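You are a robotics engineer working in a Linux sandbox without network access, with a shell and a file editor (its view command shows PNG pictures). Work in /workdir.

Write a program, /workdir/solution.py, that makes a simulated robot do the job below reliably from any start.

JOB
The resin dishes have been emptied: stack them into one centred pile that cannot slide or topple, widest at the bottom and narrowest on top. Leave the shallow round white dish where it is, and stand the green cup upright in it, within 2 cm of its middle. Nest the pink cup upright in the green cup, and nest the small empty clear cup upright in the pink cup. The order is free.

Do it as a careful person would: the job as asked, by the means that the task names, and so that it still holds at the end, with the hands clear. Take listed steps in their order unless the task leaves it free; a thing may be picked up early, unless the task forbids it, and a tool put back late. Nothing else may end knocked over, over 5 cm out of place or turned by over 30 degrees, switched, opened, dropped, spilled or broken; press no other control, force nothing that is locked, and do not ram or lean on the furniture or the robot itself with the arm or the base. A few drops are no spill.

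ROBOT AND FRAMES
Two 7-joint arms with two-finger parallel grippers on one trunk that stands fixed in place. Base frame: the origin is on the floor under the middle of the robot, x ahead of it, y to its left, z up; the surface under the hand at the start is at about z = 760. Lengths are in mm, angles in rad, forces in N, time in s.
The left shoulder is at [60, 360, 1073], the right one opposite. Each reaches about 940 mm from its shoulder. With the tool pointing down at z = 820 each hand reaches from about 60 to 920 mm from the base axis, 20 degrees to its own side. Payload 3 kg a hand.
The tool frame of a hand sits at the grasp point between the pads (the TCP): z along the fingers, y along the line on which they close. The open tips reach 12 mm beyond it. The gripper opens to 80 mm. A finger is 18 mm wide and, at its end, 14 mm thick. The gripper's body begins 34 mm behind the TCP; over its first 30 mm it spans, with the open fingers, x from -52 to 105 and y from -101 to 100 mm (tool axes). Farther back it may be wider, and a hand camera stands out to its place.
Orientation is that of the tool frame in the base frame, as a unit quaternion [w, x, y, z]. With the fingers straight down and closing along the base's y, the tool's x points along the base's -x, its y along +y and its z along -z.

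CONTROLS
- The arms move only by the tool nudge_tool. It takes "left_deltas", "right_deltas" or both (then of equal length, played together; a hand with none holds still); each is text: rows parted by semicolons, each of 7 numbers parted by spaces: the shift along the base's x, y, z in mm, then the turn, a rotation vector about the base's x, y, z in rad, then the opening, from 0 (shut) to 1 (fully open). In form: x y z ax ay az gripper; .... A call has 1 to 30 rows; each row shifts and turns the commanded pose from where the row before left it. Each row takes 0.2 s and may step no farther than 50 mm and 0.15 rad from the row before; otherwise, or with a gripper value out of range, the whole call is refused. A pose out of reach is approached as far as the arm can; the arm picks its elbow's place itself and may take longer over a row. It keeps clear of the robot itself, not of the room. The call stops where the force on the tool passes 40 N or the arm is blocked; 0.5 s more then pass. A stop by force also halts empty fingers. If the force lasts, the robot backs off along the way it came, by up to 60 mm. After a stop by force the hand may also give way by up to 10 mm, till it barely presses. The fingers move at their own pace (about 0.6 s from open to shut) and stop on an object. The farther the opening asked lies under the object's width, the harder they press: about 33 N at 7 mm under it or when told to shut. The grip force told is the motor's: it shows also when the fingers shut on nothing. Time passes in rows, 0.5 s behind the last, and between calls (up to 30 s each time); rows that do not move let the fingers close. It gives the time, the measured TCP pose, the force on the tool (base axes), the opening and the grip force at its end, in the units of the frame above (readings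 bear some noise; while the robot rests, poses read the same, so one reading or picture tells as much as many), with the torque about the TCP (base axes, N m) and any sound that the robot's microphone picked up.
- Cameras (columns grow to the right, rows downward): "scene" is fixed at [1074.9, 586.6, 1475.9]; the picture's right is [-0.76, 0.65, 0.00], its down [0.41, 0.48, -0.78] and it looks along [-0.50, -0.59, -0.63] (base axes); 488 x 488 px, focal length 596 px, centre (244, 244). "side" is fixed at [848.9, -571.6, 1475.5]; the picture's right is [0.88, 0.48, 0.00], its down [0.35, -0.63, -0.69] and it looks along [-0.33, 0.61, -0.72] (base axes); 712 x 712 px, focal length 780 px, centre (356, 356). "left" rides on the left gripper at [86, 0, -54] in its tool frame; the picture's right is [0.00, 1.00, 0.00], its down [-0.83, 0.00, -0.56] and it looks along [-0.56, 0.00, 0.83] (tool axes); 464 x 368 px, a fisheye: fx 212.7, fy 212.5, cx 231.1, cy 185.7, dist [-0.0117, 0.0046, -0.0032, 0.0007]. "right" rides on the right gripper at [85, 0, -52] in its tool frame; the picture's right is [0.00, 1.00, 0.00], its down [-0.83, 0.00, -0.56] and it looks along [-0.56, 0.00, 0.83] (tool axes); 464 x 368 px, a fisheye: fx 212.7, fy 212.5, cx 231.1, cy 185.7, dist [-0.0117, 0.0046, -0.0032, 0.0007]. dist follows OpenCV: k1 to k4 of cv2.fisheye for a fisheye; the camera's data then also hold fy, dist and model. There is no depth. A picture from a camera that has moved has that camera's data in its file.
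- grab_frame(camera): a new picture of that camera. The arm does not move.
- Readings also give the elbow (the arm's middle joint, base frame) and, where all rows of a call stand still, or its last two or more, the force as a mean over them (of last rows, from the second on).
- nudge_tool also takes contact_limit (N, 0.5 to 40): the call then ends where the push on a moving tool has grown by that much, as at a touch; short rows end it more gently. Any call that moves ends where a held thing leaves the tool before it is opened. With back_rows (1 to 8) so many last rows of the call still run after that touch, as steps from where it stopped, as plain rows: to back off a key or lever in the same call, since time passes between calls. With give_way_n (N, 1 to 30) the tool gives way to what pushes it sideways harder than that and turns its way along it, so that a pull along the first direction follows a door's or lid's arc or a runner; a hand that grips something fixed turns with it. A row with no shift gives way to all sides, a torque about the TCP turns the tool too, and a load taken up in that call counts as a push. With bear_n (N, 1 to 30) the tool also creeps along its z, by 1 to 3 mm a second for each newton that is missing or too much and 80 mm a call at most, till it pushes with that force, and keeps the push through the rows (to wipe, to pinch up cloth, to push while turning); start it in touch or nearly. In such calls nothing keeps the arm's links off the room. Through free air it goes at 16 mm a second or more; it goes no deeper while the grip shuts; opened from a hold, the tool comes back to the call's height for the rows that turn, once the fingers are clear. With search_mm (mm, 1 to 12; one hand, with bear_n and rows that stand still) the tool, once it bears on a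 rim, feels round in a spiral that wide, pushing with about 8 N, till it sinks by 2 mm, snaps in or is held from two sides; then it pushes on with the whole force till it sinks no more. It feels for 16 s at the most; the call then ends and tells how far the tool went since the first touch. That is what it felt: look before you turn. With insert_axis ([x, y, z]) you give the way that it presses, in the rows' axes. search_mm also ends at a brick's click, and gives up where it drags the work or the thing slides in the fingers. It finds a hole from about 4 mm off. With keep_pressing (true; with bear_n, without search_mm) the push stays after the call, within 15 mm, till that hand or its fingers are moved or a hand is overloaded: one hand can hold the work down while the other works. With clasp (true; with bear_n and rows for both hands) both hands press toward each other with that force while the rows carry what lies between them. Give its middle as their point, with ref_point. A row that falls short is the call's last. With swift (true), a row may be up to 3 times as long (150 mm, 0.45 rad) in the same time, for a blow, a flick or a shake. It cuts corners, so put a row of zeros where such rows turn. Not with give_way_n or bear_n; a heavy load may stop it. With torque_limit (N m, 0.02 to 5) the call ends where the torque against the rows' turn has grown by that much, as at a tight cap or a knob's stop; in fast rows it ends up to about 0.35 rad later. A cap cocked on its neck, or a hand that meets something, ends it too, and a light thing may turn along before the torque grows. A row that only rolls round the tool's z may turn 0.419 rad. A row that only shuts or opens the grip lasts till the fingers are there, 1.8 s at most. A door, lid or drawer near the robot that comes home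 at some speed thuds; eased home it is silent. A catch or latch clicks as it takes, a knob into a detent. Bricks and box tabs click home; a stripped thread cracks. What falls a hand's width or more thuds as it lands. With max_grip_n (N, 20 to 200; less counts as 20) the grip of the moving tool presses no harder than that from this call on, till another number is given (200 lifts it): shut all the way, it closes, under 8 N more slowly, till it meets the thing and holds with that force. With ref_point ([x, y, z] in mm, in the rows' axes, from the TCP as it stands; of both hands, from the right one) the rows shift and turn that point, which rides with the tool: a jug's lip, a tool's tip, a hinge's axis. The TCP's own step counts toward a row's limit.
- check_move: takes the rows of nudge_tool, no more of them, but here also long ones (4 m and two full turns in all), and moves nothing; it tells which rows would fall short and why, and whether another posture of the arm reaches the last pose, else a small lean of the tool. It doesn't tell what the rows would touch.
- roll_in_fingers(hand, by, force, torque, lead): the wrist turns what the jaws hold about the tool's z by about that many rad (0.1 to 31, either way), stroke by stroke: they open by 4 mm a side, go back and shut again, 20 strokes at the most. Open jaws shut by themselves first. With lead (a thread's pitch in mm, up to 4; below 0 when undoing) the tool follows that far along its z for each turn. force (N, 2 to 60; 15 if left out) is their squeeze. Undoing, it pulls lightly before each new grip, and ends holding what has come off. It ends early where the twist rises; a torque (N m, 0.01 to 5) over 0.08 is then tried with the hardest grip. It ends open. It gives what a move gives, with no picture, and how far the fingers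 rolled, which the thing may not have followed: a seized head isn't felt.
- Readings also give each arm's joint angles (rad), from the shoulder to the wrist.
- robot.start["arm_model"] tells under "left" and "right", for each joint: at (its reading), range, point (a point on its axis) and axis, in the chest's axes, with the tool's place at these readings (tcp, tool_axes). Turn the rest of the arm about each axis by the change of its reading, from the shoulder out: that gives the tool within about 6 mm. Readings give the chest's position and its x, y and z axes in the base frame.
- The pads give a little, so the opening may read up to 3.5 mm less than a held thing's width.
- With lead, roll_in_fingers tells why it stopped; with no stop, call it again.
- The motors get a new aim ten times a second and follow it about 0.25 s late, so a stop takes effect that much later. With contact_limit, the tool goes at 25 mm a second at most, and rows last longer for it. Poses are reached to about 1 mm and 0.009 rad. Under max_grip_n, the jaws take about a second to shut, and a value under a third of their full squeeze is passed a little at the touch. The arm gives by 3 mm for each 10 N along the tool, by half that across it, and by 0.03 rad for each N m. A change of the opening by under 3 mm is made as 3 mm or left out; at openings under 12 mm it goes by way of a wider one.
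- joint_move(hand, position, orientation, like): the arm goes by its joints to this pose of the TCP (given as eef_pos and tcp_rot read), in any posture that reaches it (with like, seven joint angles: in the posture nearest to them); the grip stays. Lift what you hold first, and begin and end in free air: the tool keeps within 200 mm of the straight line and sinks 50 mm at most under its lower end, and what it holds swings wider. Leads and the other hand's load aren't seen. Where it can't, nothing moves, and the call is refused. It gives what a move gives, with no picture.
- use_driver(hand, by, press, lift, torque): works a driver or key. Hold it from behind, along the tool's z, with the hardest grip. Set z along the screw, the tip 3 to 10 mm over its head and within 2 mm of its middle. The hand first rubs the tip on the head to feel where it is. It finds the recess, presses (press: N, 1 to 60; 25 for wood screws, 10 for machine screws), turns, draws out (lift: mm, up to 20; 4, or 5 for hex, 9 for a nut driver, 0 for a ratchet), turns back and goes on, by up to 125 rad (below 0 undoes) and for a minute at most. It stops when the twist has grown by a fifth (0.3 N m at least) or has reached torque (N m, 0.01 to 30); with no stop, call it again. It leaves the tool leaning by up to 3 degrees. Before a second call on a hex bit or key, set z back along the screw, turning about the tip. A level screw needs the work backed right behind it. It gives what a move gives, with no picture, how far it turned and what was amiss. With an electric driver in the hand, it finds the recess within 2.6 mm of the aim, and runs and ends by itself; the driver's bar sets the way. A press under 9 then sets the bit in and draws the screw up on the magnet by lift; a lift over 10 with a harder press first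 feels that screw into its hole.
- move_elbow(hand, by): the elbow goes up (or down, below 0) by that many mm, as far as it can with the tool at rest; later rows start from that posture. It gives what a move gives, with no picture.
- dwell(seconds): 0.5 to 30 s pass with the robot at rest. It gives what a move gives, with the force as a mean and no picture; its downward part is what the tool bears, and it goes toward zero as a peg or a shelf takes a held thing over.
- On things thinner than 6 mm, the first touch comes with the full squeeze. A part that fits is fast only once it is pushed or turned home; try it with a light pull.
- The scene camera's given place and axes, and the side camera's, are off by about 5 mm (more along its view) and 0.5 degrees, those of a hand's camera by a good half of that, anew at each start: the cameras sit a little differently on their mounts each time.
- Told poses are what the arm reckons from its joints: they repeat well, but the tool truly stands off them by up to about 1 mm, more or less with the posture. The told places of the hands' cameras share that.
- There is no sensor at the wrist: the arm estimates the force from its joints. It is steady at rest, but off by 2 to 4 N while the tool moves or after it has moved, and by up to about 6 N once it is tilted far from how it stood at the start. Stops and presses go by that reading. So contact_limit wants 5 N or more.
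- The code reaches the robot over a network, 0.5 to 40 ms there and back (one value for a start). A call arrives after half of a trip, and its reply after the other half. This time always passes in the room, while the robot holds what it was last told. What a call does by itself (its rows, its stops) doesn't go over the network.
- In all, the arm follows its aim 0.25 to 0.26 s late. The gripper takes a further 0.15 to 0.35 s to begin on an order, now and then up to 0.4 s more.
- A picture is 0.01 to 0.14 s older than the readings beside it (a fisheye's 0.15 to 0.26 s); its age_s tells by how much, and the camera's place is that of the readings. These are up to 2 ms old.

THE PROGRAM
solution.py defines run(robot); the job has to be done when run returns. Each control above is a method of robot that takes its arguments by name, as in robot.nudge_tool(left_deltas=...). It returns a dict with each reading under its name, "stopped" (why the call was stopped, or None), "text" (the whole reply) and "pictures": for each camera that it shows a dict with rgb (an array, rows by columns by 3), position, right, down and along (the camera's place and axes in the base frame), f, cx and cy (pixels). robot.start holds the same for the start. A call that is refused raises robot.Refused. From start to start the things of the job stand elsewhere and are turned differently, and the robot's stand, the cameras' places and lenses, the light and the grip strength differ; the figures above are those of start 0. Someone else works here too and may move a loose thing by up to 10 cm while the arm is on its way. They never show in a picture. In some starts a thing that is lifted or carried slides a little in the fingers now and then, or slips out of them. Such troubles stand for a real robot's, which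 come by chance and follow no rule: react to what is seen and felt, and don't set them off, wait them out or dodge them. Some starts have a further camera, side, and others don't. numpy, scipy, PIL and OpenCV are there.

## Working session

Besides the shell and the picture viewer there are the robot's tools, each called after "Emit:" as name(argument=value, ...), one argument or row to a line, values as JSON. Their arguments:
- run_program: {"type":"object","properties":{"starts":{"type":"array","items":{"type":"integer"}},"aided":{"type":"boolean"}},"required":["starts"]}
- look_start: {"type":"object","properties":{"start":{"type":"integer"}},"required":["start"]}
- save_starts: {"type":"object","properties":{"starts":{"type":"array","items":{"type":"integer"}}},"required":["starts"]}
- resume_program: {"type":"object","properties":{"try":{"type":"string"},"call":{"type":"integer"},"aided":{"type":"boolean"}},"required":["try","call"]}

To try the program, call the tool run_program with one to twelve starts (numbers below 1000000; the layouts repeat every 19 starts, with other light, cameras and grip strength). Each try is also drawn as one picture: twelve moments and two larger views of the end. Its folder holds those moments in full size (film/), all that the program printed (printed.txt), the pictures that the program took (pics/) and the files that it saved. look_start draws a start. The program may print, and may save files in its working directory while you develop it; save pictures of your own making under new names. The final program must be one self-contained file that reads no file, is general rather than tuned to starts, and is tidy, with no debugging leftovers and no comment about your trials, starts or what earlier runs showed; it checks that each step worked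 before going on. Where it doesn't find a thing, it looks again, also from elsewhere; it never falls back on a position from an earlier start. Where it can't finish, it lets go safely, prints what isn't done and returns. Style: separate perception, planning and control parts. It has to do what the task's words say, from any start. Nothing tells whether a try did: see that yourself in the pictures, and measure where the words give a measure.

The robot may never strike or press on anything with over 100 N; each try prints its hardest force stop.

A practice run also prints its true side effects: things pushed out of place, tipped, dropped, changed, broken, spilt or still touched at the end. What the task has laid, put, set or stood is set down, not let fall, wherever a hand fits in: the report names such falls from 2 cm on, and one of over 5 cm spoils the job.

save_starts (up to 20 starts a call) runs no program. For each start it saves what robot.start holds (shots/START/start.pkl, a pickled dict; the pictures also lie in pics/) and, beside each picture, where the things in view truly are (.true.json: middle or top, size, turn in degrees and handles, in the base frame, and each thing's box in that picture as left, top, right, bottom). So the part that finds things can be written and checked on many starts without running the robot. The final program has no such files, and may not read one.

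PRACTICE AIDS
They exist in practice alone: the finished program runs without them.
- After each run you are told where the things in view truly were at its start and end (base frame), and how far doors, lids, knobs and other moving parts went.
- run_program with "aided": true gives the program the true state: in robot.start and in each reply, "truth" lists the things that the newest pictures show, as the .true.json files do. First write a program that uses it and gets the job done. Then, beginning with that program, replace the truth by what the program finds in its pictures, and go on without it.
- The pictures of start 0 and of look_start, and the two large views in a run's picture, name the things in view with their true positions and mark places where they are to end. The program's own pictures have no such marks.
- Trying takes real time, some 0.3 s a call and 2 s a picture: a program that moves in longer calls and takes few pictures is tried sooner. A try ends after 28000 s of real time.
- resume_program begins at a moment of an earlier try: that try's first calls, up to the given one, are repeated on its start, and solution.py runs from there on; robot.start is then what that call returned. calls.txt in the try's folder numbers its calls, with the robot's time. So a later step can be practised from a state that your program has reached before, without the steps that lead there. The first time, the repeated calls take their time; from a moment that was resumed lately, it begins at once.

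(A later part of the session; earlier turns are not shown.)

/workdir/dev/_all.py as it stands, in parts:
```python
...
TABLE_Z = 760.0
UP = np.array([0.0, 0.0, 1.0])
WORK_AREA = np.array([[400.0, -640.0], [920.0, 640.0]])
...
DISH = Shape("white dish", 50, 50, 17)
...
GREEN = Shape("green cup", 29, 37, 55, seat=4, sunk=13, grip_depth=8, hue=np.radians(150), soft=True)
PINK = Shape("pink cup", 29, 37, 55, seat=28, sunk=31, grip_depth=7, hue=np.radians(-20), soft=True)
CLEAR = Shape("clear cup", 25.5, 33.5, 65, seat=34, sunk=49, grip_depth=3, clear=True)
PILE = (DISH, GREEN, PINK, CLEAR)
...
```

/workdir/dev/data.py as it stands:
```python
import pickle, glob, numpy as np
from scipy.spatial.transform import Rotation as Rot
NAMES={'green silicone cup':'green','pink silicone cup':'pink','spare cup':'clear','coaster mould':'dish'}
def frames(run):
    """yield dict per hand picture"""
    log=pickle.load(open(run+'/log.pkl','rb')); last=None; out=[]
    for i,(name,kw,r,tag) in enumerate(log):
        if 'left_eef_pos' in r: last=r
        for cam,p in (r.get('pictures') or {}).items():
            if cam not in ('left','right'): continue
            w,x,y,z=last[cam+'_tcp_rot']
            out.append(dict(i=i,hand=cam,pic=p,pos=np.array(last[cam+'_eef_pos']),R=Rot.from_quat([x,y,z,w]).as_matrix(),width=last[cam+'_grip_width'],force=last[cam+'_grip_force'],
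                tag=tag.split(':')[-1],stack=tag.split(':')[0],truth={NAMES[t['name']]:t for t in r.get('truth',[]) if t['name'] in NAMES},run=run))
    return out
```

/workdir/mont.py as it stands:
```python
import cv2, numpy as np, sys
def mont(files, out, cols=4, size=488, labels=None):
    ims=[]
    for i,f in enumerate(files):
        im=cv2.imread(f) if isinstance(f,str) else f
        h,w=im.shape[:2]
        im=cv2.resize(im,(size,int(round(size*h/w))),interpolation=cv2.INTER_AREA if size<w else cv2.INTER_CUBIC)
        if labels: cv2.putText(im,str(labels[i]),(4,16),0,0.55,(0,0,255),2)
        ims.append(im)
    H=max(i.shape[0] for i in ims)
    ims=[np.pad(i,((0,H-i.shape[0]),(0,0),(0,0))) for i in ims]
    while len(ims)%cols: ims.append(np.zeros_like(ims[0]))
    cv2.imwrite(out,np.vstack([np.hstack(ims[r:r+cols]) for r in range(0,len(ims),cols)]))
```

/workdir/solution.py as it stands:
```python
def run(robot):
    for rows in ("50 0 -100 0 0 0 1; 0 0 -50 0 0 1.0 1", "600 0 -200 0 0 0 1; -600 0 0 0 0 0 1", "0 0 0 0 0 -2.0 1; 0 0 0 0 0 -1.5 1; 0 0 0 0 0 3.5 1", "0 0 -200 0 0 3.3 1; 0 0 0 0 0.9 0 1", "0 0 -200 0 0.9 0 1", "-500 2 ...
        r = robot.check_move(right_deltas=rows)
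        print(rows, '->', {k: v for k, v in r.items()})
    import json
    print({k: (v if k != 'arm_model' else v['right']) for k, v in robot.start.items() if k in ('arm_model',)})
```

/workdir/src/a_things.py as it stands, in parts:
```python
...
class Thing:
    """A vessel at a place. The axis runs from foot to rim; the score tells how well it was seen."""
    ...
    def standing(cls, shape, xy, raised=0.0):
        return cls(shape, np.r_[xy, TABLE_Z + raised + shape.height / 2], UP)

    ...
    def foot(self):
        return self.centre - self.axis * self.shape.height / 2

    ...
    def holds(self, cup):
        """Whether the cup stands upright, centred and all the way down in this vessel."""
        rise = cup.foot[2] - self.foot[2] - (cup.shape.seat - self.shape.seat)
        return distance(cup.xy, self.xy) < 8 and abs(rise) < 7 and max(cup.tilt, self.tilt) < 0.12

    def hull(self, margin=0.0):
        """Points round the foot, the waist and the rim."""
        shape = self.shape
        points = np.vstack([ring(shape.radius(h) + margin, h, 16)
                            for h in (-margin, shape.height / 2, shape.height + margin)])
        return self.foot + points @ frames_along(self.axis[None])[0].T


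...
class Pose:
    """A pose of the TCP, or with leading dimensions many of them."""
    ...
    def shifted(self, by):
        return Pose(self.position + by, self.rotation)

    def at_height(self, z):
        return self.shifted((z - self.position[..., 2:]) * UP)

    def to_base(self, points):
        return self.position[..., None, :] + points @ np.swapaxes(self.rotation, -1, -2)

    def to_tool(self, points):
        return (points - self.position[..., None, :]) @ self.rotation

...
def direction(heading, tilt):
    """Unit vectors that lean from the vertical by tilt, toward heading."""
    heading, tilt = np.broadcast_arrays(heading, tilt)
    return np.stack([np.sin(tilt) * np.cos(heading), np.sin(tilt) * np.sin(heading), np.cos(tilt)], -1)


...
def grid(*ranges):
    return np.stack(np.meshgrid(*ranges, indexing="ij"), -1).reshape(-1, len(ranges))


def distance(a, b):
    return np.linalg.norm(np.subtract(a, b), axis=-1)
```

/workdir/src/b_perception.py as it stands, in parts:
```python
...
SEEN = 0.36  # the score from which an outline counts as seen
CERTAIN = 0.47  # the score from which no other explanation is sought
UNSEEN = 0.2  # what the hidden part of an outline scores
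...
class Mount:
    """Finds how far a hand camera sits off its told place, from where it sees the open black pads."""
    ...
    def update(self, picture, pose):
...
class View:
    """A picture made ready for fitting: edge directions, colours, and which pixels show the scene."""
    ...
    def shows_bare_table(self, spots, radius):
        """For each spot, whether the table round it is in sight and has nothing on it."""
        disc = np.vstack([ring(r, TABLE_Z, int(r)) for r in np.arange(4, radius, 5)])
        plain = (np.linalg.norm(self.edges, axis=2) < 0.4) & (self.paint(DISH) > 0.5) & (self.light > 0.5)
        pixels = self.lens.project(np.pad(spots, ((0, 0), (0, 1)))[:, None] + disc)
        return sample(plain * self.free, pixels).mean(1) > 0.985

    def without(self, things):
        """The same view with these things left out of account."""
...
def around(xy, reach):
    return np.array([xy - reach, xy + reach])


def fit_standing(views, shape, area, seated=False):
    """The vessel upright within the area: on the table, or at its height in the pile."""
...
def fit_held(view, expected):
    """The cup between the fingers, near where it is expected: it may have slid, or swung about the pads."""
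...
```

View /workdir/v/b.png

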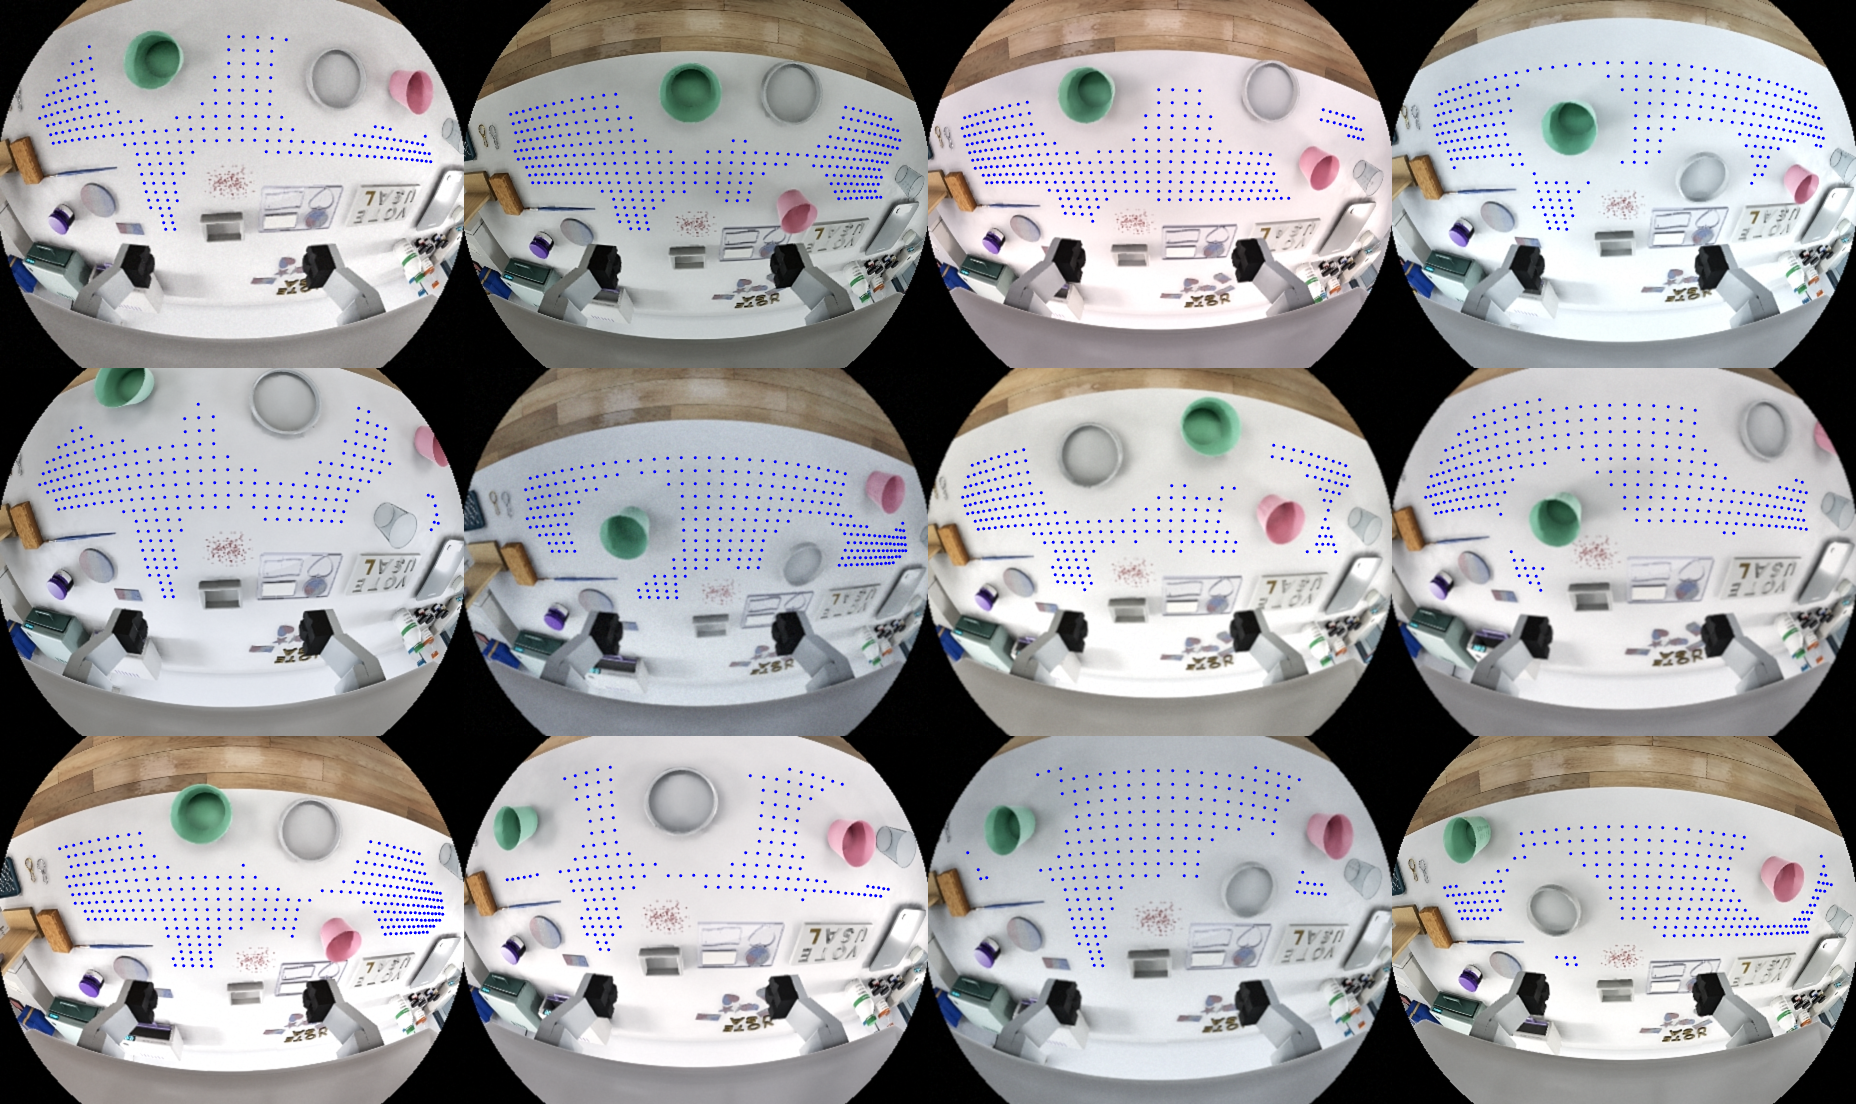

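```bash
cd /workdir && cat > src/c_planning.py <<'EOF'
# ======================================================================================
# Planning
# ======================================================================================

SAFE_Z = TABLE_Z + 170  # the empty hand travels with its TCP this high, over the whole pile
CARRY_GAP = 28.0  # a carried cup clears the table, and the flat things on it, by this much
PASS_GAP = 10.0  # and other vessels by this much
FINGERS_DOWN = np.diag([-1.0, 1.0, -1.0])
HAND_BOXES = np.array([[(-52, -101, -200), (110, 101, -34)],  # body and camera, tool frame
                       [(-10, 40, -34), (10, 66, 12)],  # open fingers
                       [(-10, -66, -34), (10, -40, 12)]], float)
HAND_CORNERS = np.vstack([grid(*box.T) for box in HAND_BOXES])
YAWS = np.linspace(-np.pi, np.pi, 36, endpoint=False)
PILE_PITCHES = (0.0, 0.17, 0.3, 0.42)  # leaning the hand outward lengthens its reach
RIGHTING_PITCHES = (0.0, 0.2, 0.4, 0.55, -0.3, -0.6, -0.85, -1.0)


def turn(axis, angle):
    return Rotation.from_rotvec(np.multiply.outer(angle, axis)).as_matrix()


def upright_pose(xy, z, yaw=0.0):
    return Pose(np.r_[xy, z], turn(UP, yaw) @ FINGERS_DOWN)


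@dataclass(frozen=True, eq=False)
class Grip:
    """How a cup sits between the fingers, which close across it just under its rim."""

    shape: Shape
    pitch: float  # between the fingers and the cup's axis, about the closing line
    offset: np.ndarray  # the cup's centre in the tool frame

    @classmethod
    def planned(cls, shape, pitch):
        rim_rise = shape.grip_depth * np.cos(pitch) + shape.rim_radius * abs(np.sin(pitch))
        lever = shape.height / 2 - shape.grip_depth
        return cls(shape, pitch, lever * np.array([np.sin(pitch), 0, np.cos(pitch)]) + max(0, rim_rise - 27) * UP)

    @classmethod
    def seen(cls, cup, pose):
        axis = cup.axis @ pose.rotation
        return cls(cup.shape, np.arctan2(-axis[0], -axis[2]), pose.to_tool(cup.centre[None])[0])

    def cup_at(self, pose):
        axis = -np.array([np.sin(self.pitch), 0, np.cos(self.pitch)])
        return Thing(self.shape, pose.to_base(self.offset[None])[0], pose.rotation @ axis)

    def pose_for(self, cup, yaw):
        """The pose (or, for many yaws, the poses) in which this grip has the cup at that place."""
        x = np.cross(direction(yaw + np.pi / 2, np.pi / 2), cup.axis)
        x /= np.linalg.norm(x, axis=-1, keepdims=True)
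        frame = np.stack(np.broadcast_arrays(x, np.cross(cup.axis, x), cup.axis), -1)
        rotation = frame @ turn([0, -1, 0], self.pitch) @ FINGERS_DOWN
        return Pose(cup.centre - rotation @ self.offset, rotation)


def hand_clearance(pose, things):
    """How far the open hand stays from the table and the things."""
    gap = pose.to_base(HAND_CORNERS)[..., 2].min(-1) - TABLE_Z
    for thing in things:
        points = pose.to_tool(thing.hull())[..., None, :]
        outside = np.maximum(0, np.maximum(HAND_BOXES[:, 0] - points, points - HAND_BOXES[:, 1]))
        gap = np.minimum(gap, np.linalg.norm(outside, axis=-1).min((-1, -2)))
    return gap


class Reach:
    """What one arm can reach, and how easily."""

    LONGEST = 706.0  # from the shoulder to the wrist
    WRIST_BEHIND, WRIST_ASIDE = 207.0, 88.0  # from the TCP: along the tool, and across it toward the shoulder

    def __init__(self, side):
        self.sign = 1 if side == "left" else -1
        self.shoulder = np.array([60.0, 360.0 * self.sign, 1073.0])
        self.middle_twist = -self.sign * np.pi / 4

    def azimuth(self, position):
        return np.arctan2(position[..., 1] - self.shoulder[1], position[..., 0] - self.shoulder[0])

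    def twist(self, pose):
        """The hand's yaw against the arm's direction, counted within the last joint's range."""
        from_middle = pose.yaw - self.azimuth(pose.position) - self.middle_twist
        return (from_middle + np.pi) % (2 * np.pi) - np.pi + self.middle_twist

    def stretch(self, pose):
        fingers = pose.rotation[..., 2]
        arm = pose.position - self.WRIST_BEHIND * fingers - self.shoulder
        along = (arm * fingers).sum(-1)
        return np.hypot(np.linalg.norm(np.cross(arm, fingers), axis=-1) - self.WRIST_ASIDE, along)

    def effort(self, pose, obstacles):
        """A cost of coming down to the pose: infinite where that can't be done."""
        stretch = np.maximum(self.stretch(pose), self.stretch(pose.at_height(SAFE_Z)))
        twist, gap, roll = self.twist(pose), hand_clearance(pose, obstacles), np.abs(pose.rotation[..., 2, 1])
        cost = np.abs(twist) + np.maximum(0, stretch - 670) / 20 + np.maximum(0, 30 - gap) / 5 + 10 * roll
        possible = (stretch < self.LONGEST) & (np.abs(twist - self.middle_twist) < 2.65) & (gap > 2) & (roll < 0.3)
        return np.where(possible, cost, np.inf)

    def best_yaw(self, grip, cup, obstacles):
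        efforts = self.effort(grip.pose_for(cup, YAWS), obstacles)
        return YAWS[efforts.argmin()], efforts.min() + 3 * abs(grip.pitch)

    def viewpoint(self, xy, ahead, aside, z=SAFE_Z):
        """An upright pose so far beyond and beside the spot, drawn in toward the shoulder if need be."""
        yaw = self.azimuth(xy)
        pose = upright_pose(xy, z, yaw).shifted(turn(UP, yaw) @ [ahead, aside, 0])
        return pose.shifted(-direction(yaw, np.pi / 2) * max(0, self.stretch(pose) - self.LONGEST + 15))

    def steps(self, poses, step, angle=0.12):
        """Evenly spaced poses from the first pose through the others. The hand turns the way its wrist can."""
        result = []
        for start, end in itertools.pairwise(poses):
            first, last = (self.azimuth(pose.position) + self.twist(pose) for pose in (start, end))
            lean = turn(UP, -first) @ start.rotation
            change = Rotation.from_matrix(turn(UP, -last) @ end.rotation @ lean.T).as_rotvec()
            count = max(distance(start.position, end.position) / step, (abs(last - first) + distance(change, 0)) / angle)
            for share in np.linspace(0, 1, int(count) + 2)[1:]:
                result.append(Pose(start.position + share * (end.position - start.position),
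                                   turn(UP, first + share * (last - first)) @ turn(change, share) @ lean))
        return result


@dataclass(frozen=True, eq=False)
class Transfer:
    """One pick and place."""

    side: str
    grip: Grip
    pick_yaw: float
    goal: Thing
    place_yaw: float
    effort: float


def transfers(cup, goal, obstacles, reaches):
    """All ways to take the cup and stand it at the goal."""
    into_pile = goal.foot[2] > TABLE_Z + 1
    if into_pile and cup.tilt > 0.6:
        return
    for (side, reach), pitch in itertools.product(reaches.items(), RIGHTING_PITCHES if cup.tilt > 0.6 else PILE_PITCHES):
        grip = Grip.planned(cup.shape, pitch)
        pick_yaw, pick_effort = reach.best_yaw(grip, cup, obstacles)
        if np.isfinite(pick_effort):
            place_yaw, place_effort = reach.best_yaw(grip, goal, obstacles)
            if np.isfinite(place_effort):
                yield Transfer(side, grip, pick_yaw, goal, place_yaw, pick_effort + place_effort)


def plan_transfers(cup, seat, obstacles, spots, reaches):
    """Ways toward the seat, the best first: straight there, or to a free spot from where it goes on better.
    With no seat, ways to a free spot."""
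    plans = list(transfers(cup, seat, obstacles, reaches)) if seat else []
    for spot in spots[distance(spots, cup.xy) + distance(spots, (seat or cup).xy) < distance(cup.xy, (seat or cup).xy) + 250]:
        halfway = Thing.standing(cup.shape, spot)
        onward = min((plan.effort for plan in transfers(halfway, seat, obstacles, reaches)), default=np.inf) if seat else 0
        extra = 8 + onward + distance(spot, cup.xy) / 200
        if np.isfinite(extra):
            plans += [replace(plan, effort=plan.effort + extra) for plan in transfers(cup, halfway, obstacles, reaches)]
    return sorted(plans, key=lambda plan: plan.effort)


def carry_height(pose, grip, obstacles):
    """The lowest height of the TCP at which the hand and its cup clear everything at this place."""
    cup = grip.cup_at(pose)
    beneath = [thing.top + PASS_GAP for thing in obstacles if distance(thing.xy, cup.xy) < thing.spread + cup.spread + 15]
    lowest = pose.position[2] - cup.hull()[:, 2].min() + max([TABLE_Z + CARRY_GAP] + beneath)
    heights = lowest + np.arange(0, 120, 5.0)
    close = hand_clearance(Pose(np.c_[np.tile(pose.position[:2], (len(heights), 1)), heights], pose.rotation), obstacles) < 20
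    return heights[close].max() + 5 if close.any() else lowest


def carry_route(reach, start, end, grip, obstacles, spots):
    """A way for a held cup to over the end pose: low over the table, round other vessels where that is
    short, else over them."""
    def over(corners):
        poses = [start] + reach.steps(corners, 20)
        places = np.array([pose.position[:2] for pose in poses])
        needed = np.array([carry_height(pose, grip, obstacles) for pose in poses])
        heights = (needed - 1.2 * distance(places[:, None], places)).max(1)
        route = [pose.at_height(z) for pose, z in zip(poses, heights)]
        lengths = distance(places[1:], places[:-1])
        beyond_reach = max(reach.stretch(pose) for pose in route) > reach.LONGEST + 6
        return (lengths * (1 + (heights[1:] - heights.min()) / 15)).sum() + 1e4 * beyond_reach, route

    ends = np.array([start.position[:2], end.position[:2]])
    legs = distance(spots[:, None], ends)
    options = [over([start, end])]
    for spot, (first, second) in zip(spots, legs):
        if first + second < distance(*ends) + 100 and min(first, second) > 60:
            turned = reach.steps([start, end], 20)
            halfway = turned[int(len(turned) * first / (first + second))]
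            cost, route = over([start, Pose(np.r_[spot, halfway.position[2]], halfway.rotation), end])
            options.append((cost + 40, route))
    return min(options, key=lambda option: option[0])[1]


EOF
cat > src/d_control.py <<'EOF'
# ======================================================================================
# Control
# ======================================================================================

FULL_WIDTH, HOLD_WIDTH = 80.0, 59.0  # openings: the second squeezes a silicone cup lightly
FAST, CARRYING, SLOW = 40.0, 20.0, 8.0  # mm a row


class Setback(Exception):
    """A step did not work; the job looks again and goes on."""


class Arm:
    """Moves one arm, works its fingers and takes its camera's pictures."""

    def __init__(self, robot, side):
        self.robot, self.side = robot, side
        self.reach, self.mount = Reach(side), Mount()
        self.readings = robot.start
        self.opening = FULL_WIDTH
        self.parked = False
        if side in robot.start["pictures"]:
            self.mount.update(robot.start["pictures"][side], self.pose)

    @property
    def pose(self):
        w, x, y, z = self.readings[f"{self.side}_tcp_rot"]
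        return Pose(np.array(self.readings[f"{self.side}_eef_pos"], float), Rotation.from_quat([x, y, z, w]).as_matrix())

    @property
    def holding(self):
        return self.opening < FULL_WIDTH and self.readings[f"{self.side}_grip_force"] > 1.5

    def look(self, pads_in_sight=True):
        picture = self.robot.grab_frame(camera=self.side)["pictures"][self.side]
        width = self.readings[f"{self.side}_grip_width"]
        if pads_in_sight and width > FULL_WIDTH - 1:
            self.mount.update(picture, self.pose)
        return View(picture, self.mount.shift, self.pose, width)

    def _rows(self, poses):
        rows = [np.r_[end.position - start.position, Rotation.from_matrix(end.rotation @ start.rotation.T).as_rotvec(),
                      self.opening / FULL_WIDTH] for start, end in itertools.pairwise([self.pose] + poses)]
        return {f"{self.side}_deltas": "; ".join(" ".join(f"{value:.4f}" for value in row) for row in rows)}

    def can_follow(self, corners):
        poses = self.reach.steps([self.pose] + corners, step=200, angle=0.8)
        return len(poses) <= 30 and "short" not in self.robot.check_move(**self._rows(poses))["text"]

    def follow(self, corners, step, **options):
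        """Go through the poses. Tells whether the last was reached; raises Setback if a held cup is lost."""
        loaded, self.parked = self.holding, False
        ahead = self.reach.steps([self.pose] + corners, step)
        while ahead:
            poses = self.reach.steps([self.pose] + ahead[:24], step + 2, angle=0.14)[:29]
            self.readings = self.robot.nudge_tool(**self._rows(poses + poses[-1:]), **options)
            stopped = self.readings["stopped"]
            if stopped and loaded:
                self.readings = self.robot.dwell(seconds=1.0)
            if loaded and not self.holding:
                raise Setback("the cup slipped out of the fingers")
            if stopped and "left the tool" not in stopped:
                return False
            done = 1 + np.argmin([self.pose.gap(pose) for pose in ahead[:24]]) if stopped else 24
            ahead = ahead[done:]
        return self.pose.gap(corners[-1]) < 8

    def go(self, corners, step=FAST):
        if not self.follow(corners, step):
            raise Setback(f"the {self.side} arm did not get where it was sent")

    def settle(self, pose):
        """Take out what a longer move has left of an error."""
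        for _ in range(2):
            if self.pose.gap(pose) > 1.0:
                self.go([pose], SLOW)

    def way_to(self, pose):
        """The way for the empty hand: up, across at a safe height, and down."""
        return [self.pose.at_height(max(SAFE_Z, self.pose.position[2])), pose.at_height(max(SAFE_Z, pose.position[2])), pose]

    def travel(self, pose):
        corners = self.way_to(pose)
        self.go([end for start, end in itertools.pairwise([self.pose] + corners) if start.gap(end) > 1] or [pose])

    def set_fingers(self, opening):
        self.opening = opening
        self.readings = self.robot.nudge_tool(**self._rows([self.pose] * 2), max_grip_n=20)

    def let_go(self):
        """Open the fingers and draw them straight up, slowly till they are over the rim."""
        if self.opening < FULL_WIDTH:
            self.set_fingers(FULL_WIDTH)
        if self.pose.position[2] < SAFE_Z - 40:
            self.follow([self.pose.shifted(40 * UP)], CARRYING)

    def park(self):
        if not self.parked:
            self.travel(upright_pose([480, 480 * self.reach.sign], SAFE_Z + 90))
            self.parked = True


EOF
cat > src/e_job.py <<'EOF'
# ======================================================================================
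# The job
# ======================================================================================

SURVEYS = ((660, 220, 1020), (600, 60, 980), (700, 420, 980), (780, 150, 980))  # x, y to the arm's side, z
NEARBY = 130.0  # how far a thing is sought round the place where it was
MOST_ROUNDS = 20


class Job:
    """Keeps track of where the vessels are, and moves one cup after the other into the pile."""

    def __init__(self, robot):
        self.arms = {side: Arm(robot, side) for side in ("left", "right")}
        self.reaches = {side: arm.reach for side, arm in self.arms.items()}
        self.things = {}  # shape -> the vessel as last seen
        self.hunches = {}  # shape -> where to look first for a vessel that has to be seen again
        self.bare_spots = np.empty((0, 2))

    # ---- what is known

    def others(self, shape):
        return [thing for thing in self.things.values() if thing.shape is not shape]

    def nested(self, shape):
        below = PILE[PILE.index(shape) - 1]
        return shape in self.things and below in self.things and self.things[below].holds(self.things[shape])

    def undone(self):
        return [cup for cup in PILE[1:] if not self.nested(cup)]

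    def free_spots(self, shape):
        spots = self.bare_spots
        for thing in self.others(shape):
            spots = spots[distance(spots, thing.xy) > thing.spread + 70]
        return spots

    def doubt(self, shape, xy):
        self.things.pop(shape, None)
        self.hunches[shape] = xy

    # ---- looking

    def use(self, side):
        for arm in self.arms.values():
            if arm.side != side:
                arm.park()
        return self.arms[side]

    def survey(self, x, y, z):
        """Look over the table with both hands for the vessels that are not known."""
        views = []
        for arm in self.arms.values():
            if y < 200:
                self.use(arm.side)
            arm.travel(upright_pose([x, y * arm.reach.sign], z))
            views.append(arm.look())
        spots = grid(*(np.arange(*span, 40.0) for span in WORK_AREA.T))
        bare = np.any([view.shows_bare_table(spots, 55) for view in views], axis=0)
        self.bare_spots = np.unique(np.vstack([self.bare_spots, spots[bare]]), axis=0)
        for shape in (GREEN, PINK, CLEAR, DISH):
            if shape not in self.things and (thing := locate(views, shape, WORK_AREA, self.things)):
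                self.things[shape] = thing

    def inspect(self, shape, xy):
        """Look closely, from two sides, for the vessel near a spot. Tells whether it is there."""
        arm = self.use(min(self.arms.values(), key=lambda a: distance(a.reach.shoulder[:2], xy) + 200 * a.parked).side)
        views = []
        for ahead, aside in ((0, -45), (50, 45)):
            arm.travel(arm.reach.viewpoint(xy, ahead, aside * arm.reach.sign))
            views.append(arm.look())
        self.things.pop(shape, None)
        if thing := locate(views, shape, around(xy, NEARBY), self.things):
            self.things[shape] = thing
        return thing is not None

    def find(self, shape):
        """Look where the vessel should be, then over the table from one place after another."""
        if shape in self.hunches and self.inspect(shape, self.hunches.pop(shape)):
            return True
        for place in SURVEYS:
            self.survey(*place)
            if shape in self.things and self.inspect(shape, self.things[shape].xy):
                return True
        return False

    # ---- moving a cup

    def choose_transfer(self, cup, seat):
        plans = plan_transfers(cup, seat, self.others(cup.shape), self.free_spots(cup.shape), self.reaches)
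        for plan in plans[:40]:
            arm = self.use(plan.side)
            pick, place = plan.grip.pose_for(cup, plan.pick_yaw), plan.grip.pose_for(plan.goal, plan.place_yaw)
            if arm.can_follow(arm.way_to(pick) + [pick.shifted(50 * UP), place.shifted(70 * UP), place]):
                return plan
        raise Setback(f"neither arm can move the {cup.shape.name}")

    def confirm(self, cup, views):
        """The cup as these views show it, if it is still about where it was."""
        seen = locate(views, cup.shape, around(cup.xy, NEARBY), self.things)
        if seen is None:
            self.doubt(cup.shape, cup.xy)
            raise Setback(f"the {cup.shape.name} is not where it was")
        self.things[cup.shape] = seen
        if distance(seen.centre, cup.centre) > 15 or distance(seen.axis, cup.axis) > 0.25:
            raise Setback(f"the {cup.shape.name} has moved")
        return seen

    def pick(self, arm, cup, plan):
        """Come down round the cup in stages, looking at each, and close on it."""
        arm.travel(plan.grip.pose_for(cup, plan.pick_yaw).at_height(SAFE_Z))
        cup = self.confirm(cup, [high := arm.look()])
        pose = plan.grip.pose_for(cup, plan.pick_yaw)
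        arm.go([pose.shifted(UP * (cup.top + 30 - pose.position[2]))], CARRYING)
        cup = self.confirm(cup, [high, arm.look()])
        pose = plan.grip.pose_for(cup, plan.pick_yaw)
        arm.settle(pose.at_height(arm.pose.position[2]))
        self.doubt(cup.shape, cup.xy)
        if not arm.follow([pose], SLOW, contact_limit=10):
            raise Setback(f"the fingers met something on the way down to the {cup.shape.name}")
        between = fit_held(arm.look(pads_in_sight=False), cup)
        if between.score < SEEN or distance(between.centre, cup.centre) > 8:
            raise Setback(f"the {cup.shape.name} is not between the fingers")
        arm.set_fingers(HOLD_WIDTH)
        if not arm.holding:
            raise Setback(f"the fingers did not take hold of the {cup.shape.name}")

    def check_grip(self, view, grip):
        """How the cup sits in the fingers now. Small swings are within the error of the picture."""
        held = fit_held(view, grip.cup_at(view.pose))
        if held.score < SEEN:
            return grip
        seen = Grip.seen(held, view.pose)
        return seen if abs(seen.pitch - grip.pitch) > 0.03 else replace(seen, pitch=grip.pitch)

    def carry(self, arm, grip, goal):
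        """Take the held cup to over the goal. Returns the yaw at which it is to be set down."""
        obstacles = self.others(grip.shape)
        yaw, effort = arm.reach.best_yaw(grip, goal, obstacles)
        if not np.isfinite(effort):
            raise Setback(f"the place for the {grip.shape.name} is out of reach")
        end = grip.pose_for(goal, yaw)
        arm.go(carry_route(arm.reach, arm.pose, end, grip, obstacles, self.free_spots(grip.shape)), CARRYING)
        return yaw

    def sight_support(self, arm, view, grip):
        """The vessel that the held cup goes into. If the cup may be hiding it, look from beside it."""
        support, start = self.things[PILE[PILE.index(grip.shape) - 1]], arm.pose
        for ahead in (None, 70, -70):
            if ahead:
                aside = start.shifted(direction(start.yaw, np.pi / 2) * ahead + 15 * UP)
                if arm.reach.stretch(aside) > Reach.LONGEST:
                    continue
                arm.go([aside], CARRYING)
                view = arm.look()
            hidden = [grip.cup_at(view.pose)] + ([] if support.shape.hue else self.others(support.shape))
            seen = fit_standing([view.without(hidden)], support.shape, around(support.xy, NEARBY), seated=True)
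            if seen.score > SEEN or seen.score > GLIMPSED and distance(seen.xy, support.xy) < 6:
                return seen
        self.doubt(support.shape, support.xy)
        raise Setback(f"the {support.shape.name} is not where it was")

    def aim(self, arm, grip, goal):
        """Bring the held cup over the vessel it goes into, until a picture shows both where they should be."""
        for _ in range(4):
            yaw = self.carry(arm, grip, goal)
            view = arm.look()
            grip = self.check_grip(view, grip)
            support = self.sight_support(arm, view, grip)
            moved = distance(support.xy, self.things[support.shape].xy)
            self.things[support.shape] = support
            if moved > 8:
                for lower in PILE[:PILE.index(support.shape)]:
                    self.things[lower] = Thing.standing(lower, support.xy, lower.seat)
            goal = Thing.standing(grip.shape, support.xy, grip.shape.seat)
            if distance(grip.cup_at(arm.pose).xy, goal.xy) < 12:
                return grip, grip.pose_for(goal, yaw)
        raise Setback(f"the {grip.shape.name} could not be lined up")

    def set_down(self, arm, pose):
        """Lower the held cup to the pose and let go of it there."""
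        arm.settle(pose.at_height(arm.pose.position[2]))
        arm.follow([pose.shifted(0.5 * UP)], SLOW, contact_limit=12)
        if arm.pose.position[2] - pose.position[2] > 12:
            raise Setback("the cup met something on its way down")
        arm.let_go()

    def put_aside(self, arm, grip):
        """Stand the held cup on the nearest free spot in reach."""
        spots, obstacles = self.free_spots(grip.shape), self.others(grip.shape)
        for spot in spots[np.argsort(distance(spots, arm.pose.position[:2]))]:
            goal = Thing.standing(grip.shape, spot)
            if np.isfinite(arm.reach.best_yaw(grip, goal, obstacles)[1]):
                return self.set_down(arm, grip.pose_for(goal, self.carry(arm, grip, goal)))

    def transfer(self, cup, seat):
        plan = self.choose_transfer(cup, seat)
        arm, grip = self.use(plan.side), plan.grip
        try:
            self.pick(arm, cup, plan)
            arm.go([arm.pose.at_height(carry_height(arm.pose, grip, self.others(cup.shape)))], CARRYING)
            grip = self.check_grip(arm.look(), grip)
            if plan.goal is seat:
                grip, pose = self.aim(arm, grip, seat)
            else:
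                yaw = self.carry(arm, grip, plan.goal)
                grip = self.check_grip(arm.look(), grip)
                pose = grip.pose_for(plan.goal, yaw)
            self.set_down(arm, pose)
        except Setback:
            if arm.holding:
                self.put_aside(arm, grip)
            raise
        finally:
            if cup.shape not in self.things:
                self.hunches[cup.shape] = grip.cup_at(arm.pose).xy
            arm.let_go()

    # ---- the whole

    def advance(self):
        """Do the next thing that the pile needs. Tells whether there is more to try."""
        if self.hunches:
            self.find(next(iter(self.hunches)))
            return True
        if not self.undone():
            return False
        shape = self.undone()[0]
        below = PILE[PILE.index(shape) - 1]
        for needed in (below, shape):
            if needed not in self.things:
                return self.find(needed)
        inside = [cup for cup in PILE[PILE.index(shape) + 1:]
                  if cup in self.things and distance(self.things[cup].xy, self.things[shape].xy) < 40]
        if inside:
            self.transfer(self.things[inside[-1]], None)
        else:
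            self.transfer(self.things[shape], Thing.standing(shape, self.things[below].xy, shape.seat))
        return True

    def work(self):
        self.survey(*SURVEYS[0])
        if DISH in self.things:
            self.doubt(DISH, self.things[DISH].xy)
        for _ in range(MOST_ROUNDS):
            try:
                if not self.advance():
                    break
            except Setback as setback:
                print(f"Setback: {setback}.")

    def finish(self):
        for arm in self.arms.values():
            arm.let_go()
            arm.park()


def run(robot):
    job = Job(robot)
    for step in (job.work, job.finish):
        try:
            step()
        except (Setback, robot.Refused) as trouble:
            print(f"Stopped: {trouble}.")
    for cup in job.undone():
        print(f"Not done: the {cup.name} is not nested in the {PILE[PILE.index(cup) - 1].name}.")
    if not job.undone():
        print("Done: the green, pink and clear cups are nested in the white dish.")
EOF
sed -i 's/^CERTAIN = 0.47 /GLIMPSED = 0.3  # the score that will do for a half hidden thing at its known place\nCERTAIN = 0.47 /' src/b_perception.py
cat > dev/logwrap.py <<'EOF'


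# ---- development wrapper -------------------------------------------------
import pickle as _pk, sys as _sys, time as _time, traceback as _tb
_inner_run = run
_N={'green silicone cup':GREEN,'pink silicone cup':PINK,'spare cup':CLEAR,'coaster mould':DISH}
_T={}; _S={'t':0,'n':0}
def _stack(d):
    fr=_sys._getframe(d); names=[]
    while fr and len(names)<9:
        if not fr.f_code.co_name.startswith(('_','<')): names.append(fr.f_code.co_name)
        fr=fr.f_back
    return names
class _Logged:
    def __init__(s, robot):
        s._r = robot; s.start = robot.start; s.Refused = robot.Refused; s.log = [('start', {}, robot.start, '')]
    def __getattr__(s, name):
        f = getattr(s._r, name)
        def call(**kw):
            r = f(**kw); names=_stack(2); _S['n']+=1; _S['t']=r.get('time',_S['t'])
            s.log.append((name, kw, r, '<'.join(names) + ':'))
            if r.get('stopped'): print('  #%d t%.1f STOP %s: %s'%(_S['n'],_S['t'],'<'.join(names[:4]),r['stopped']))
            if name=='check_move' and 'short' in r['text']: print('  check',r['text'])
            if name=='grab_frame':
                for t in r.get('truth',[]):
                    if t['name'] in _N: _T[_N[t['name']]]=t
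            return r
        return call
def _traced(f):
    def g(*a,**k):
        t0=_time.process_time(); r=f(*a,**k); dt=_time.process_time()-t0
        sh=r.shape if r else a[1]; t=_T.get(sh)
        if f.__name__=='fit_standing' and _stack(2)[1]=='fits': return r
        s='  #%d t%.1f %s %s %s'%(_S['n'],_S['t'],f.__name__,_stack(2)[1],sh.name)
        if r: s+=' %s tilt %.0f score %.2f'%(r.centre.round(1),np.degrees(r.tilt),r.score)
        else: s+=' NONE'
        if t: s+=' | err %s true tilt %s'%((r.centre-t['centre']).round(1) if r else t['centre'],t['tilt'])
        print(s+' (%.1fs)'%dt); return r
    return g
locate=_traced(locate); fit_held=_traced(fit_held); fit_standing=_traced(fit_standing)
_choose=Job.choose_transfer
def _ct(self,cup,seat):
    t0=_time.process_time(); p=_choose(self,cup,seat)
    print('PLAN',cup.shape.name,p.side,'pitch',p.grip.pitch,'yaws %.2f %.2f'%(p.pick_yaw,p.place_yaw),'seat' if p.goal is seat else p.goal.xy,'effort %.1f (%.1fs)'%(p.effort,_time.process_time()-t0)); return p
Job.choose_transfer=_ct
def run(robot):
    np.set_printoptions(suppress=True)
    w = _Logged(robot)
    out = _sys.stdout; _sys.stdout = open('out.txt', 'w')
    try:
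        _inner_run(w)
    except Exception:
        _tb.print_exc(file=_sys.stdout); raise
    finally:
        print('END',[(t['centre'],t['tilt']) for t in map(_T.get,PILE) if t])
        _sys.stdout.close(); _sys.stdout = out
        _pk.dump(w.log, open('log.pkl', 'wb'))
        print(''.join(l for l in open('out.txt') if l.startswith(('Setback','Stopped','Not done','Done'))),end='')
EOF
cat > build.sh <<'EOF'
#!/bin/bash
cd /workdir; cat src/*.py > solution.py
if [ "$1" = dev ]; then cat $2 dev/logwrap.py >> solution.py; fi
python3 -m py_compile solution.py && wc -l solution.py
EOF
chmod +x build.sh; ./build.sh dev; python3 -m pyflakes solution.py 2>&1 | head
```

```text
1083 solution.py
python3.13: No module named pyflakes
```

Emit:
run_program(
  starts=[0],
  aided=true,
)

```text
start 0: the program ran to its end; ended at 141 s after 84 calls; force stops 0; side effects: none; picture: runs/008_start0/film.png
truly, at the start (base frame, mm): green silicone cup middle [759.0, -212.0, 788.0], turned -10.0 degrees; coaster mould middle [588.0, -186.0, 768.0], turned 0.0 degrees; pink silicone cup middle [764.0, 95.0, 788.0], turned -70.0 degrees; spare cup middle [663.0, 376.0, 793.0], turned 154.0 degrees; charm mould right edge middle [895.0, -143.0, 762.0], turned to -0.0 degrees (shut 0.0, open 80.0); kitchen scale tare button middle [809.0, 365.0, 779.0], slid to -0.0 (shut 0.0, open 2.0); block mould middle [930.0, -235.0, 773.0], turned -86.0 degrees; resin l letter middle [869.0, 76.0, 766.0], turned -90.0 degrees; charm mould middle [895.0, -80.0, 764.0], turned -90.0 degrees; white resin blank middle [923.0, -118.0, 765.0], turned -90.0 degrees; art brush middle [795.0, -540.0, 765.0], turned -88.0 degrees
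truly, at the end (base frame, mm): green silicone cup middle [590.0, -186.0, 792.0], turned -1.0 degrees; coaster mould middle [588.0, -186.0, 768.0], turned 0.0 degrees; pink silicone cup middle [590.0, -186.0, 816.0], turned -100.0 degrees; spare cup middle [590.0, -186.0, 828.0], turned 106.0 degrees; silver key clip middle [605.0, -661.0, 762.0], turned -90.0 degrees; brass key clip middle [595.0, -706.0, 762.0], turned -90.0 degrees; stir stick middle [634.0, 682.0, 761.0], turned -94.0 degrees; stir stick middle [666.0, 690.0, 761.0], turned -89.0 degrees; timer dial middle [565.0, 790.0, 808.0], turned to 0.0 degrees (shut 0.0, open 355.0); stir stick middle [698.0, 682.0, 761.0], turned -92.0 degrees; kitchen timer middle [565.0, 790.0, 777.0], turned -90.0 degrees; art brush middle [795.0, -540.0, 765.0], turned -88.0 degrees; oval flag charm middle [732.0, -791.0, 912.0], turned -90.0 degrees; stir stick middle [730.0, 690.0, 761.0], turned -87.0 degrees; sanding block middle [750.0, -685.0, 775.0], turned 0.0 degrees; kitchen scale tare button middle [809.0, 365.0, 779.0], slid to -0.0 (shut 0.0, open 2.0)
truly, parts that move: charm mould right edge turns from 0 (shut) to 80 (open) degrees: -0 at the start, -0 to -0 on the way, -0 at the end; kitchen scale tare button slides from 0 (shut) to 2 (open) mm: -0 at the start, -0 to -0 on the way, -0 at the end; letter mould left edge turns from 0 (shut) to 80 (open) degrees: 0 at the start, 0 to 0 on the way, 0 at the end; letter mould right edge turns from 0 (shut) to 80 (open) degrees: 0 at the start, 0 to 0 on the way, 0 at the end; charm mould left edge turns from 0 (shut) to 80 (open) degrees: 0 at the start, 0 to 0 on the way, 0 at the end; timer dial turns from 0 (shut) to 355 (open) degrees: 0 at the start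, 0 to 0 on the way, 0 at the end
Done: the green, pink and clear cups are nested in the white dish.
```

```bash
cd /workdir && cat runs/008_start0/out.txt; wc -l src/*
```

```text
  #4 t3.0 fit_standing locate green cup [ 760.4 -212.7  787.5] tilt 0 score 0.58 | err [ 1.4 -0.7 -0.5] true tilt 0 (1.6s)
  #4 t3.0 locate work green cup [ 760.4 -212.7  787.5] tilt 0 score 0.58 | err [ 1.4 -0.7 -0.5] true tilt 0 (1.6s)
  #4 t3.0 fit_standing locate pink cup [765.   94.2 787.5] tilt 0 score 0.61 | err [ 1.  -0.8 -0.5] true tilt 0 (1.6s)
  #4 t3.0 locate work pink cup [765.   94.2 787.5] tilt 0 score 0.61 | err [ 1.  -0.8 -0.5] true tilt 0 (1.6s)
  #4 t3.0 fit_standing locate clear cup [664.2 376.6 792.5] tilt 0 score 0.43 | err [ 1.2  0.6 -0.5] true tilt 0 (1.7s)
  #4 t3.0 fit_standing locate clear cup [791.5 100.7 826.5] tilt 0 score 0.14 | err [ 128.5 -275.3   33.5] true tilt 0 (0.0s)
  #4 t3.0 locate work clear cup [664.2 376.6 792.5] tilt 0 score 0.43 | err [ 1.2  0.6 -0.5] true tilt 0 (18.4s)
  #4 t3.0 fit_standing locate white dish [ 591.  -186.9  768.5] tilt 0 score 0.51 | err [ 3.  -0.9  0.5] true tilt 0 (1.6s)
  #4 t3.0 locate work white dish [ 591.  -186.9  768.5] tilt 0 score 0.51 | err [ 3.  -0.9  0.5] true tilt 0 (1.6s)
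  #9 t31.7 fit_standing locate white dish [ 589.3 -185.9  768.5] tilt 0 score 0.49 | err [1.3 0.1 0.5] true tilt 0 (0.2s)
  #9 t31.7 locate find white dish [ 589.3 -185.9  768.5] tilt 0 score 0.49 | err [1.3 0.1 0.5] true tilt 0 (0.2s)
PLAN green cup right pitch 0.0 yaws 0.17 0.35 seat effort 1.7 (0.7s)
  #12 t34.2 fit_standing locate green cup [ 760.4 -212.5  787.5] tilt 0 score 0.53 | err [ 1.4 -0.5 -0.5] true tilt 0 (0.1s)
  #12 t34.2 locate pick green cup [ 760.4 -212.5  787.5] tilt 0 score 0.53 | err [ 1.4 -0.5 -0.5] true tilt 0 (0.1s)
  #14 t36.1 fit_standing locate green cup [ 758.3 -212.1  787.5] tilt 0 score 0.53 | err [-0.7 -0.1 -0.5] true tilt 0 (0.2s)
  #14 t36.1 locate pick green cup [ 758.3 -212.1  787.5] tilt 0 score 0.53 | err [-0.7 -0.1 -0.5] true tilt 0 (0.2s)
  #18 t40.4 fit_held transfer green cup [ 758.9 -211.6  787.5] tilt 0 score 0.50 | err [-0.1  0.4 -0.5] true tilt 0 (0.1s)
  #21 t43.8 fit_held transfer green cup [ 758.5 -212.5  814.7] tilt 0 score 0.50 | err [-0.5 -0.5  0.7] true tilt 0 (0.1s)
  #23 t46.8 fit_held aim green cup [ 588.5 -185.4  815.4] tilt 0 score 0.53 | err [-0.5 -0.4  0.4] true tilt 1 (0.1s)
  #23 t46.8 fit_standing aim white dish [ 588.7 -185.6  768.5] tilt 0 score 0.42 | err [0.7 0.4 0.5] true tilt 0 (0.1s)
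  #33 t57.1 fit_standing locate green cup [ 592.  -185.8  787.5] tilt 0 score 0.55 | err [ 3.   0.2 -4.5] true tilt 0 (0.2s)
  #33 t57.1 locate find green cup [ 592.  -185.8  787.5] tilt 0 score 0.55 | err [ 3.   0.2 -4.5] true tilt 0 (0.2s)
PLAN pink cup left pitch 0.0 yaws -0.35 -0.87 seat effort 4.5 (1.2s)
  #37 t64.5 fit_standing locate pink cup [764.3  94.1 787.5] tilt 0 score 0.56 | err [ 0.3 -0.9 -0.5] true tilt 0 (0.1s)
  #37 t64.5 locate pick pink cup [764.3  94.1 787.5] tilt 0 score 0.56 | err [ 0.3 -0.9 -0.5] true tilt 0 (0.1s)
  #39 t66.4 fit_standing locate pink cup [764.   94.  787.5] tilt 0 score 0.58 | err [ 0.  -1.  -0.5] true tilt 0 (0.2s)
  #39 t66.4 locate pick pink cup [764.   94.  787.5] tilt 0 score 0.58 | err [ 0.  -1.  -0.5] true tilt 0 (0.2s)
  #42 t69.8 fit_held transfer pink cup [763.8  94.2 788.7] tilt 0 score 0.54 | err [-0.2 -0.8  0.7] true tilt 0 (0.1s)
  #45 t72.8 fit_held transfer pink cup [762.8  94.  814.7] tilt 0 score 0.51 | err [-0.2 -1.   1.7] true tilt 0 (0.1s)
  #47 t78.5 fit_held aim pink cup [ 592.5 -184.8  852.2] tilt 0 score 0.53 | err [-0.5  0.2  1.2] true tilt 0 (0.1s)
  #47 t78.5 fit_standing aim green cup [ 589.4 -186.7  791.5] tilt 0 score 0.42 | err [ 0.4 -0.7 -0.5] true tilt 0 (0.1s)
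  #57 t94.4 fit_standing locate pink cup [ 592.  -187.4  787.5] tilt 0 score 0.37 | err [  3.   -1.4 -28.5] true tilt 0 (0.2s)
  #57 t94.4 fit_standing locate pink cup [ 590.3 -186.8  815.5] tilt 0 score 0.62 | err [ 1.3 -0.8 -0.5] true tilt 0 (0.0s)
  #57 t94.4 locate find pink cup [ 590.3 -186.8  815.5] tilt 0 score 0.62 | err [ 1.3 -0.8 -0.5] true tilt 0 (0.3s)
PLAN clear cup left pitch 0.0 yaws 0.00 -0.87 seat effort 5.8 (1.6s)
  #61 t101.1 fit_standing locate clear cup [661.6 375.8 792.5] tilt 0 score 0.53 | err [-1.4 -0.2 -0.5] true tilt 0 (0.1s)
  #61 t101.1 locate pick clear cup [661.6 375.8 792.5] tilt 0 score 0.53 | err [-1.4 -0.2 -0.5] true tilt 0 (0.1s)
  #63 t102.8 fit_standing locate clear cup [661.9 375.1 792.5] tilt 0 score 0.52 | err [-1.1 -0.9 -0.5] true tilt 0 (0.2s)
  #63 t102.8 locate pick clear cup [661.9 375.1 792.5] tilt 0 score 0.52 | err [-1.1 -0.9 -0.5] true tilt 0 (0.2s)
  #67 t107.0 fit_held transfer clear cup [661.7 374.9 794.1] tilt 0 score 0.53 | err [-1.3 -1.1  1.1] true tilt 0 (0.1s)
  #70 t109.8 fit_held transfer clear cup [662.9 375.  820.7] tilt 0 score 0.51 | err [-0.1 -1.  -0.3] true tilt 0 (0.1s)
  #73 t120.0 fit_held aim clear cup [ 591.1 -187.3  884.8] tilt 1 score 0.46 | err [ 0.1 -0.3 -0.2] true tilt 0 (0.1s)
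  #73 t120.0 fit_standing aim pink cup [ 590.4 -187.4  815.5] tilt 0 score 0.45 | err [ 1.4 -1.4 -0.5] true tilt 0 (0.1s)
  #83 t137.9 fit_standing locate clear cup [ 609.7 -171.4  792.5] tilt 0 score 0.21 | err [ 19.7  14.6 -35.5] true tilt 0 (0.2s)
  #83 t137.9 fit_standing locate clear cup [ 591.1 -185.6  826.5] tilt 0 score 0.55 | err [ 1.1  0.4 -1.5] true tilt 0 (0.0s)
  #83 t137.9 locate find clear cup [ 591.1 -185.6  826.5] tilt 0 score 0.55 | err [ 1.1  0.4 -1.5] true tilt 0 (0.3s)
Done: the green, pink and clear cups are nested in the white dish.
END [([588.0, -186.0, 768.0], 0), ([590.0, -186.0, 792.0], 0), ([590.0, -186.0, 816.0], 0), ([590.0, -186.0, 828.0], 0)]
  157 src/a_things.py
  300 src/b_perception.py
  198 src/c_planning.py
  102 src/d_control.py
  268 src/e_job.py
 1025 total
```

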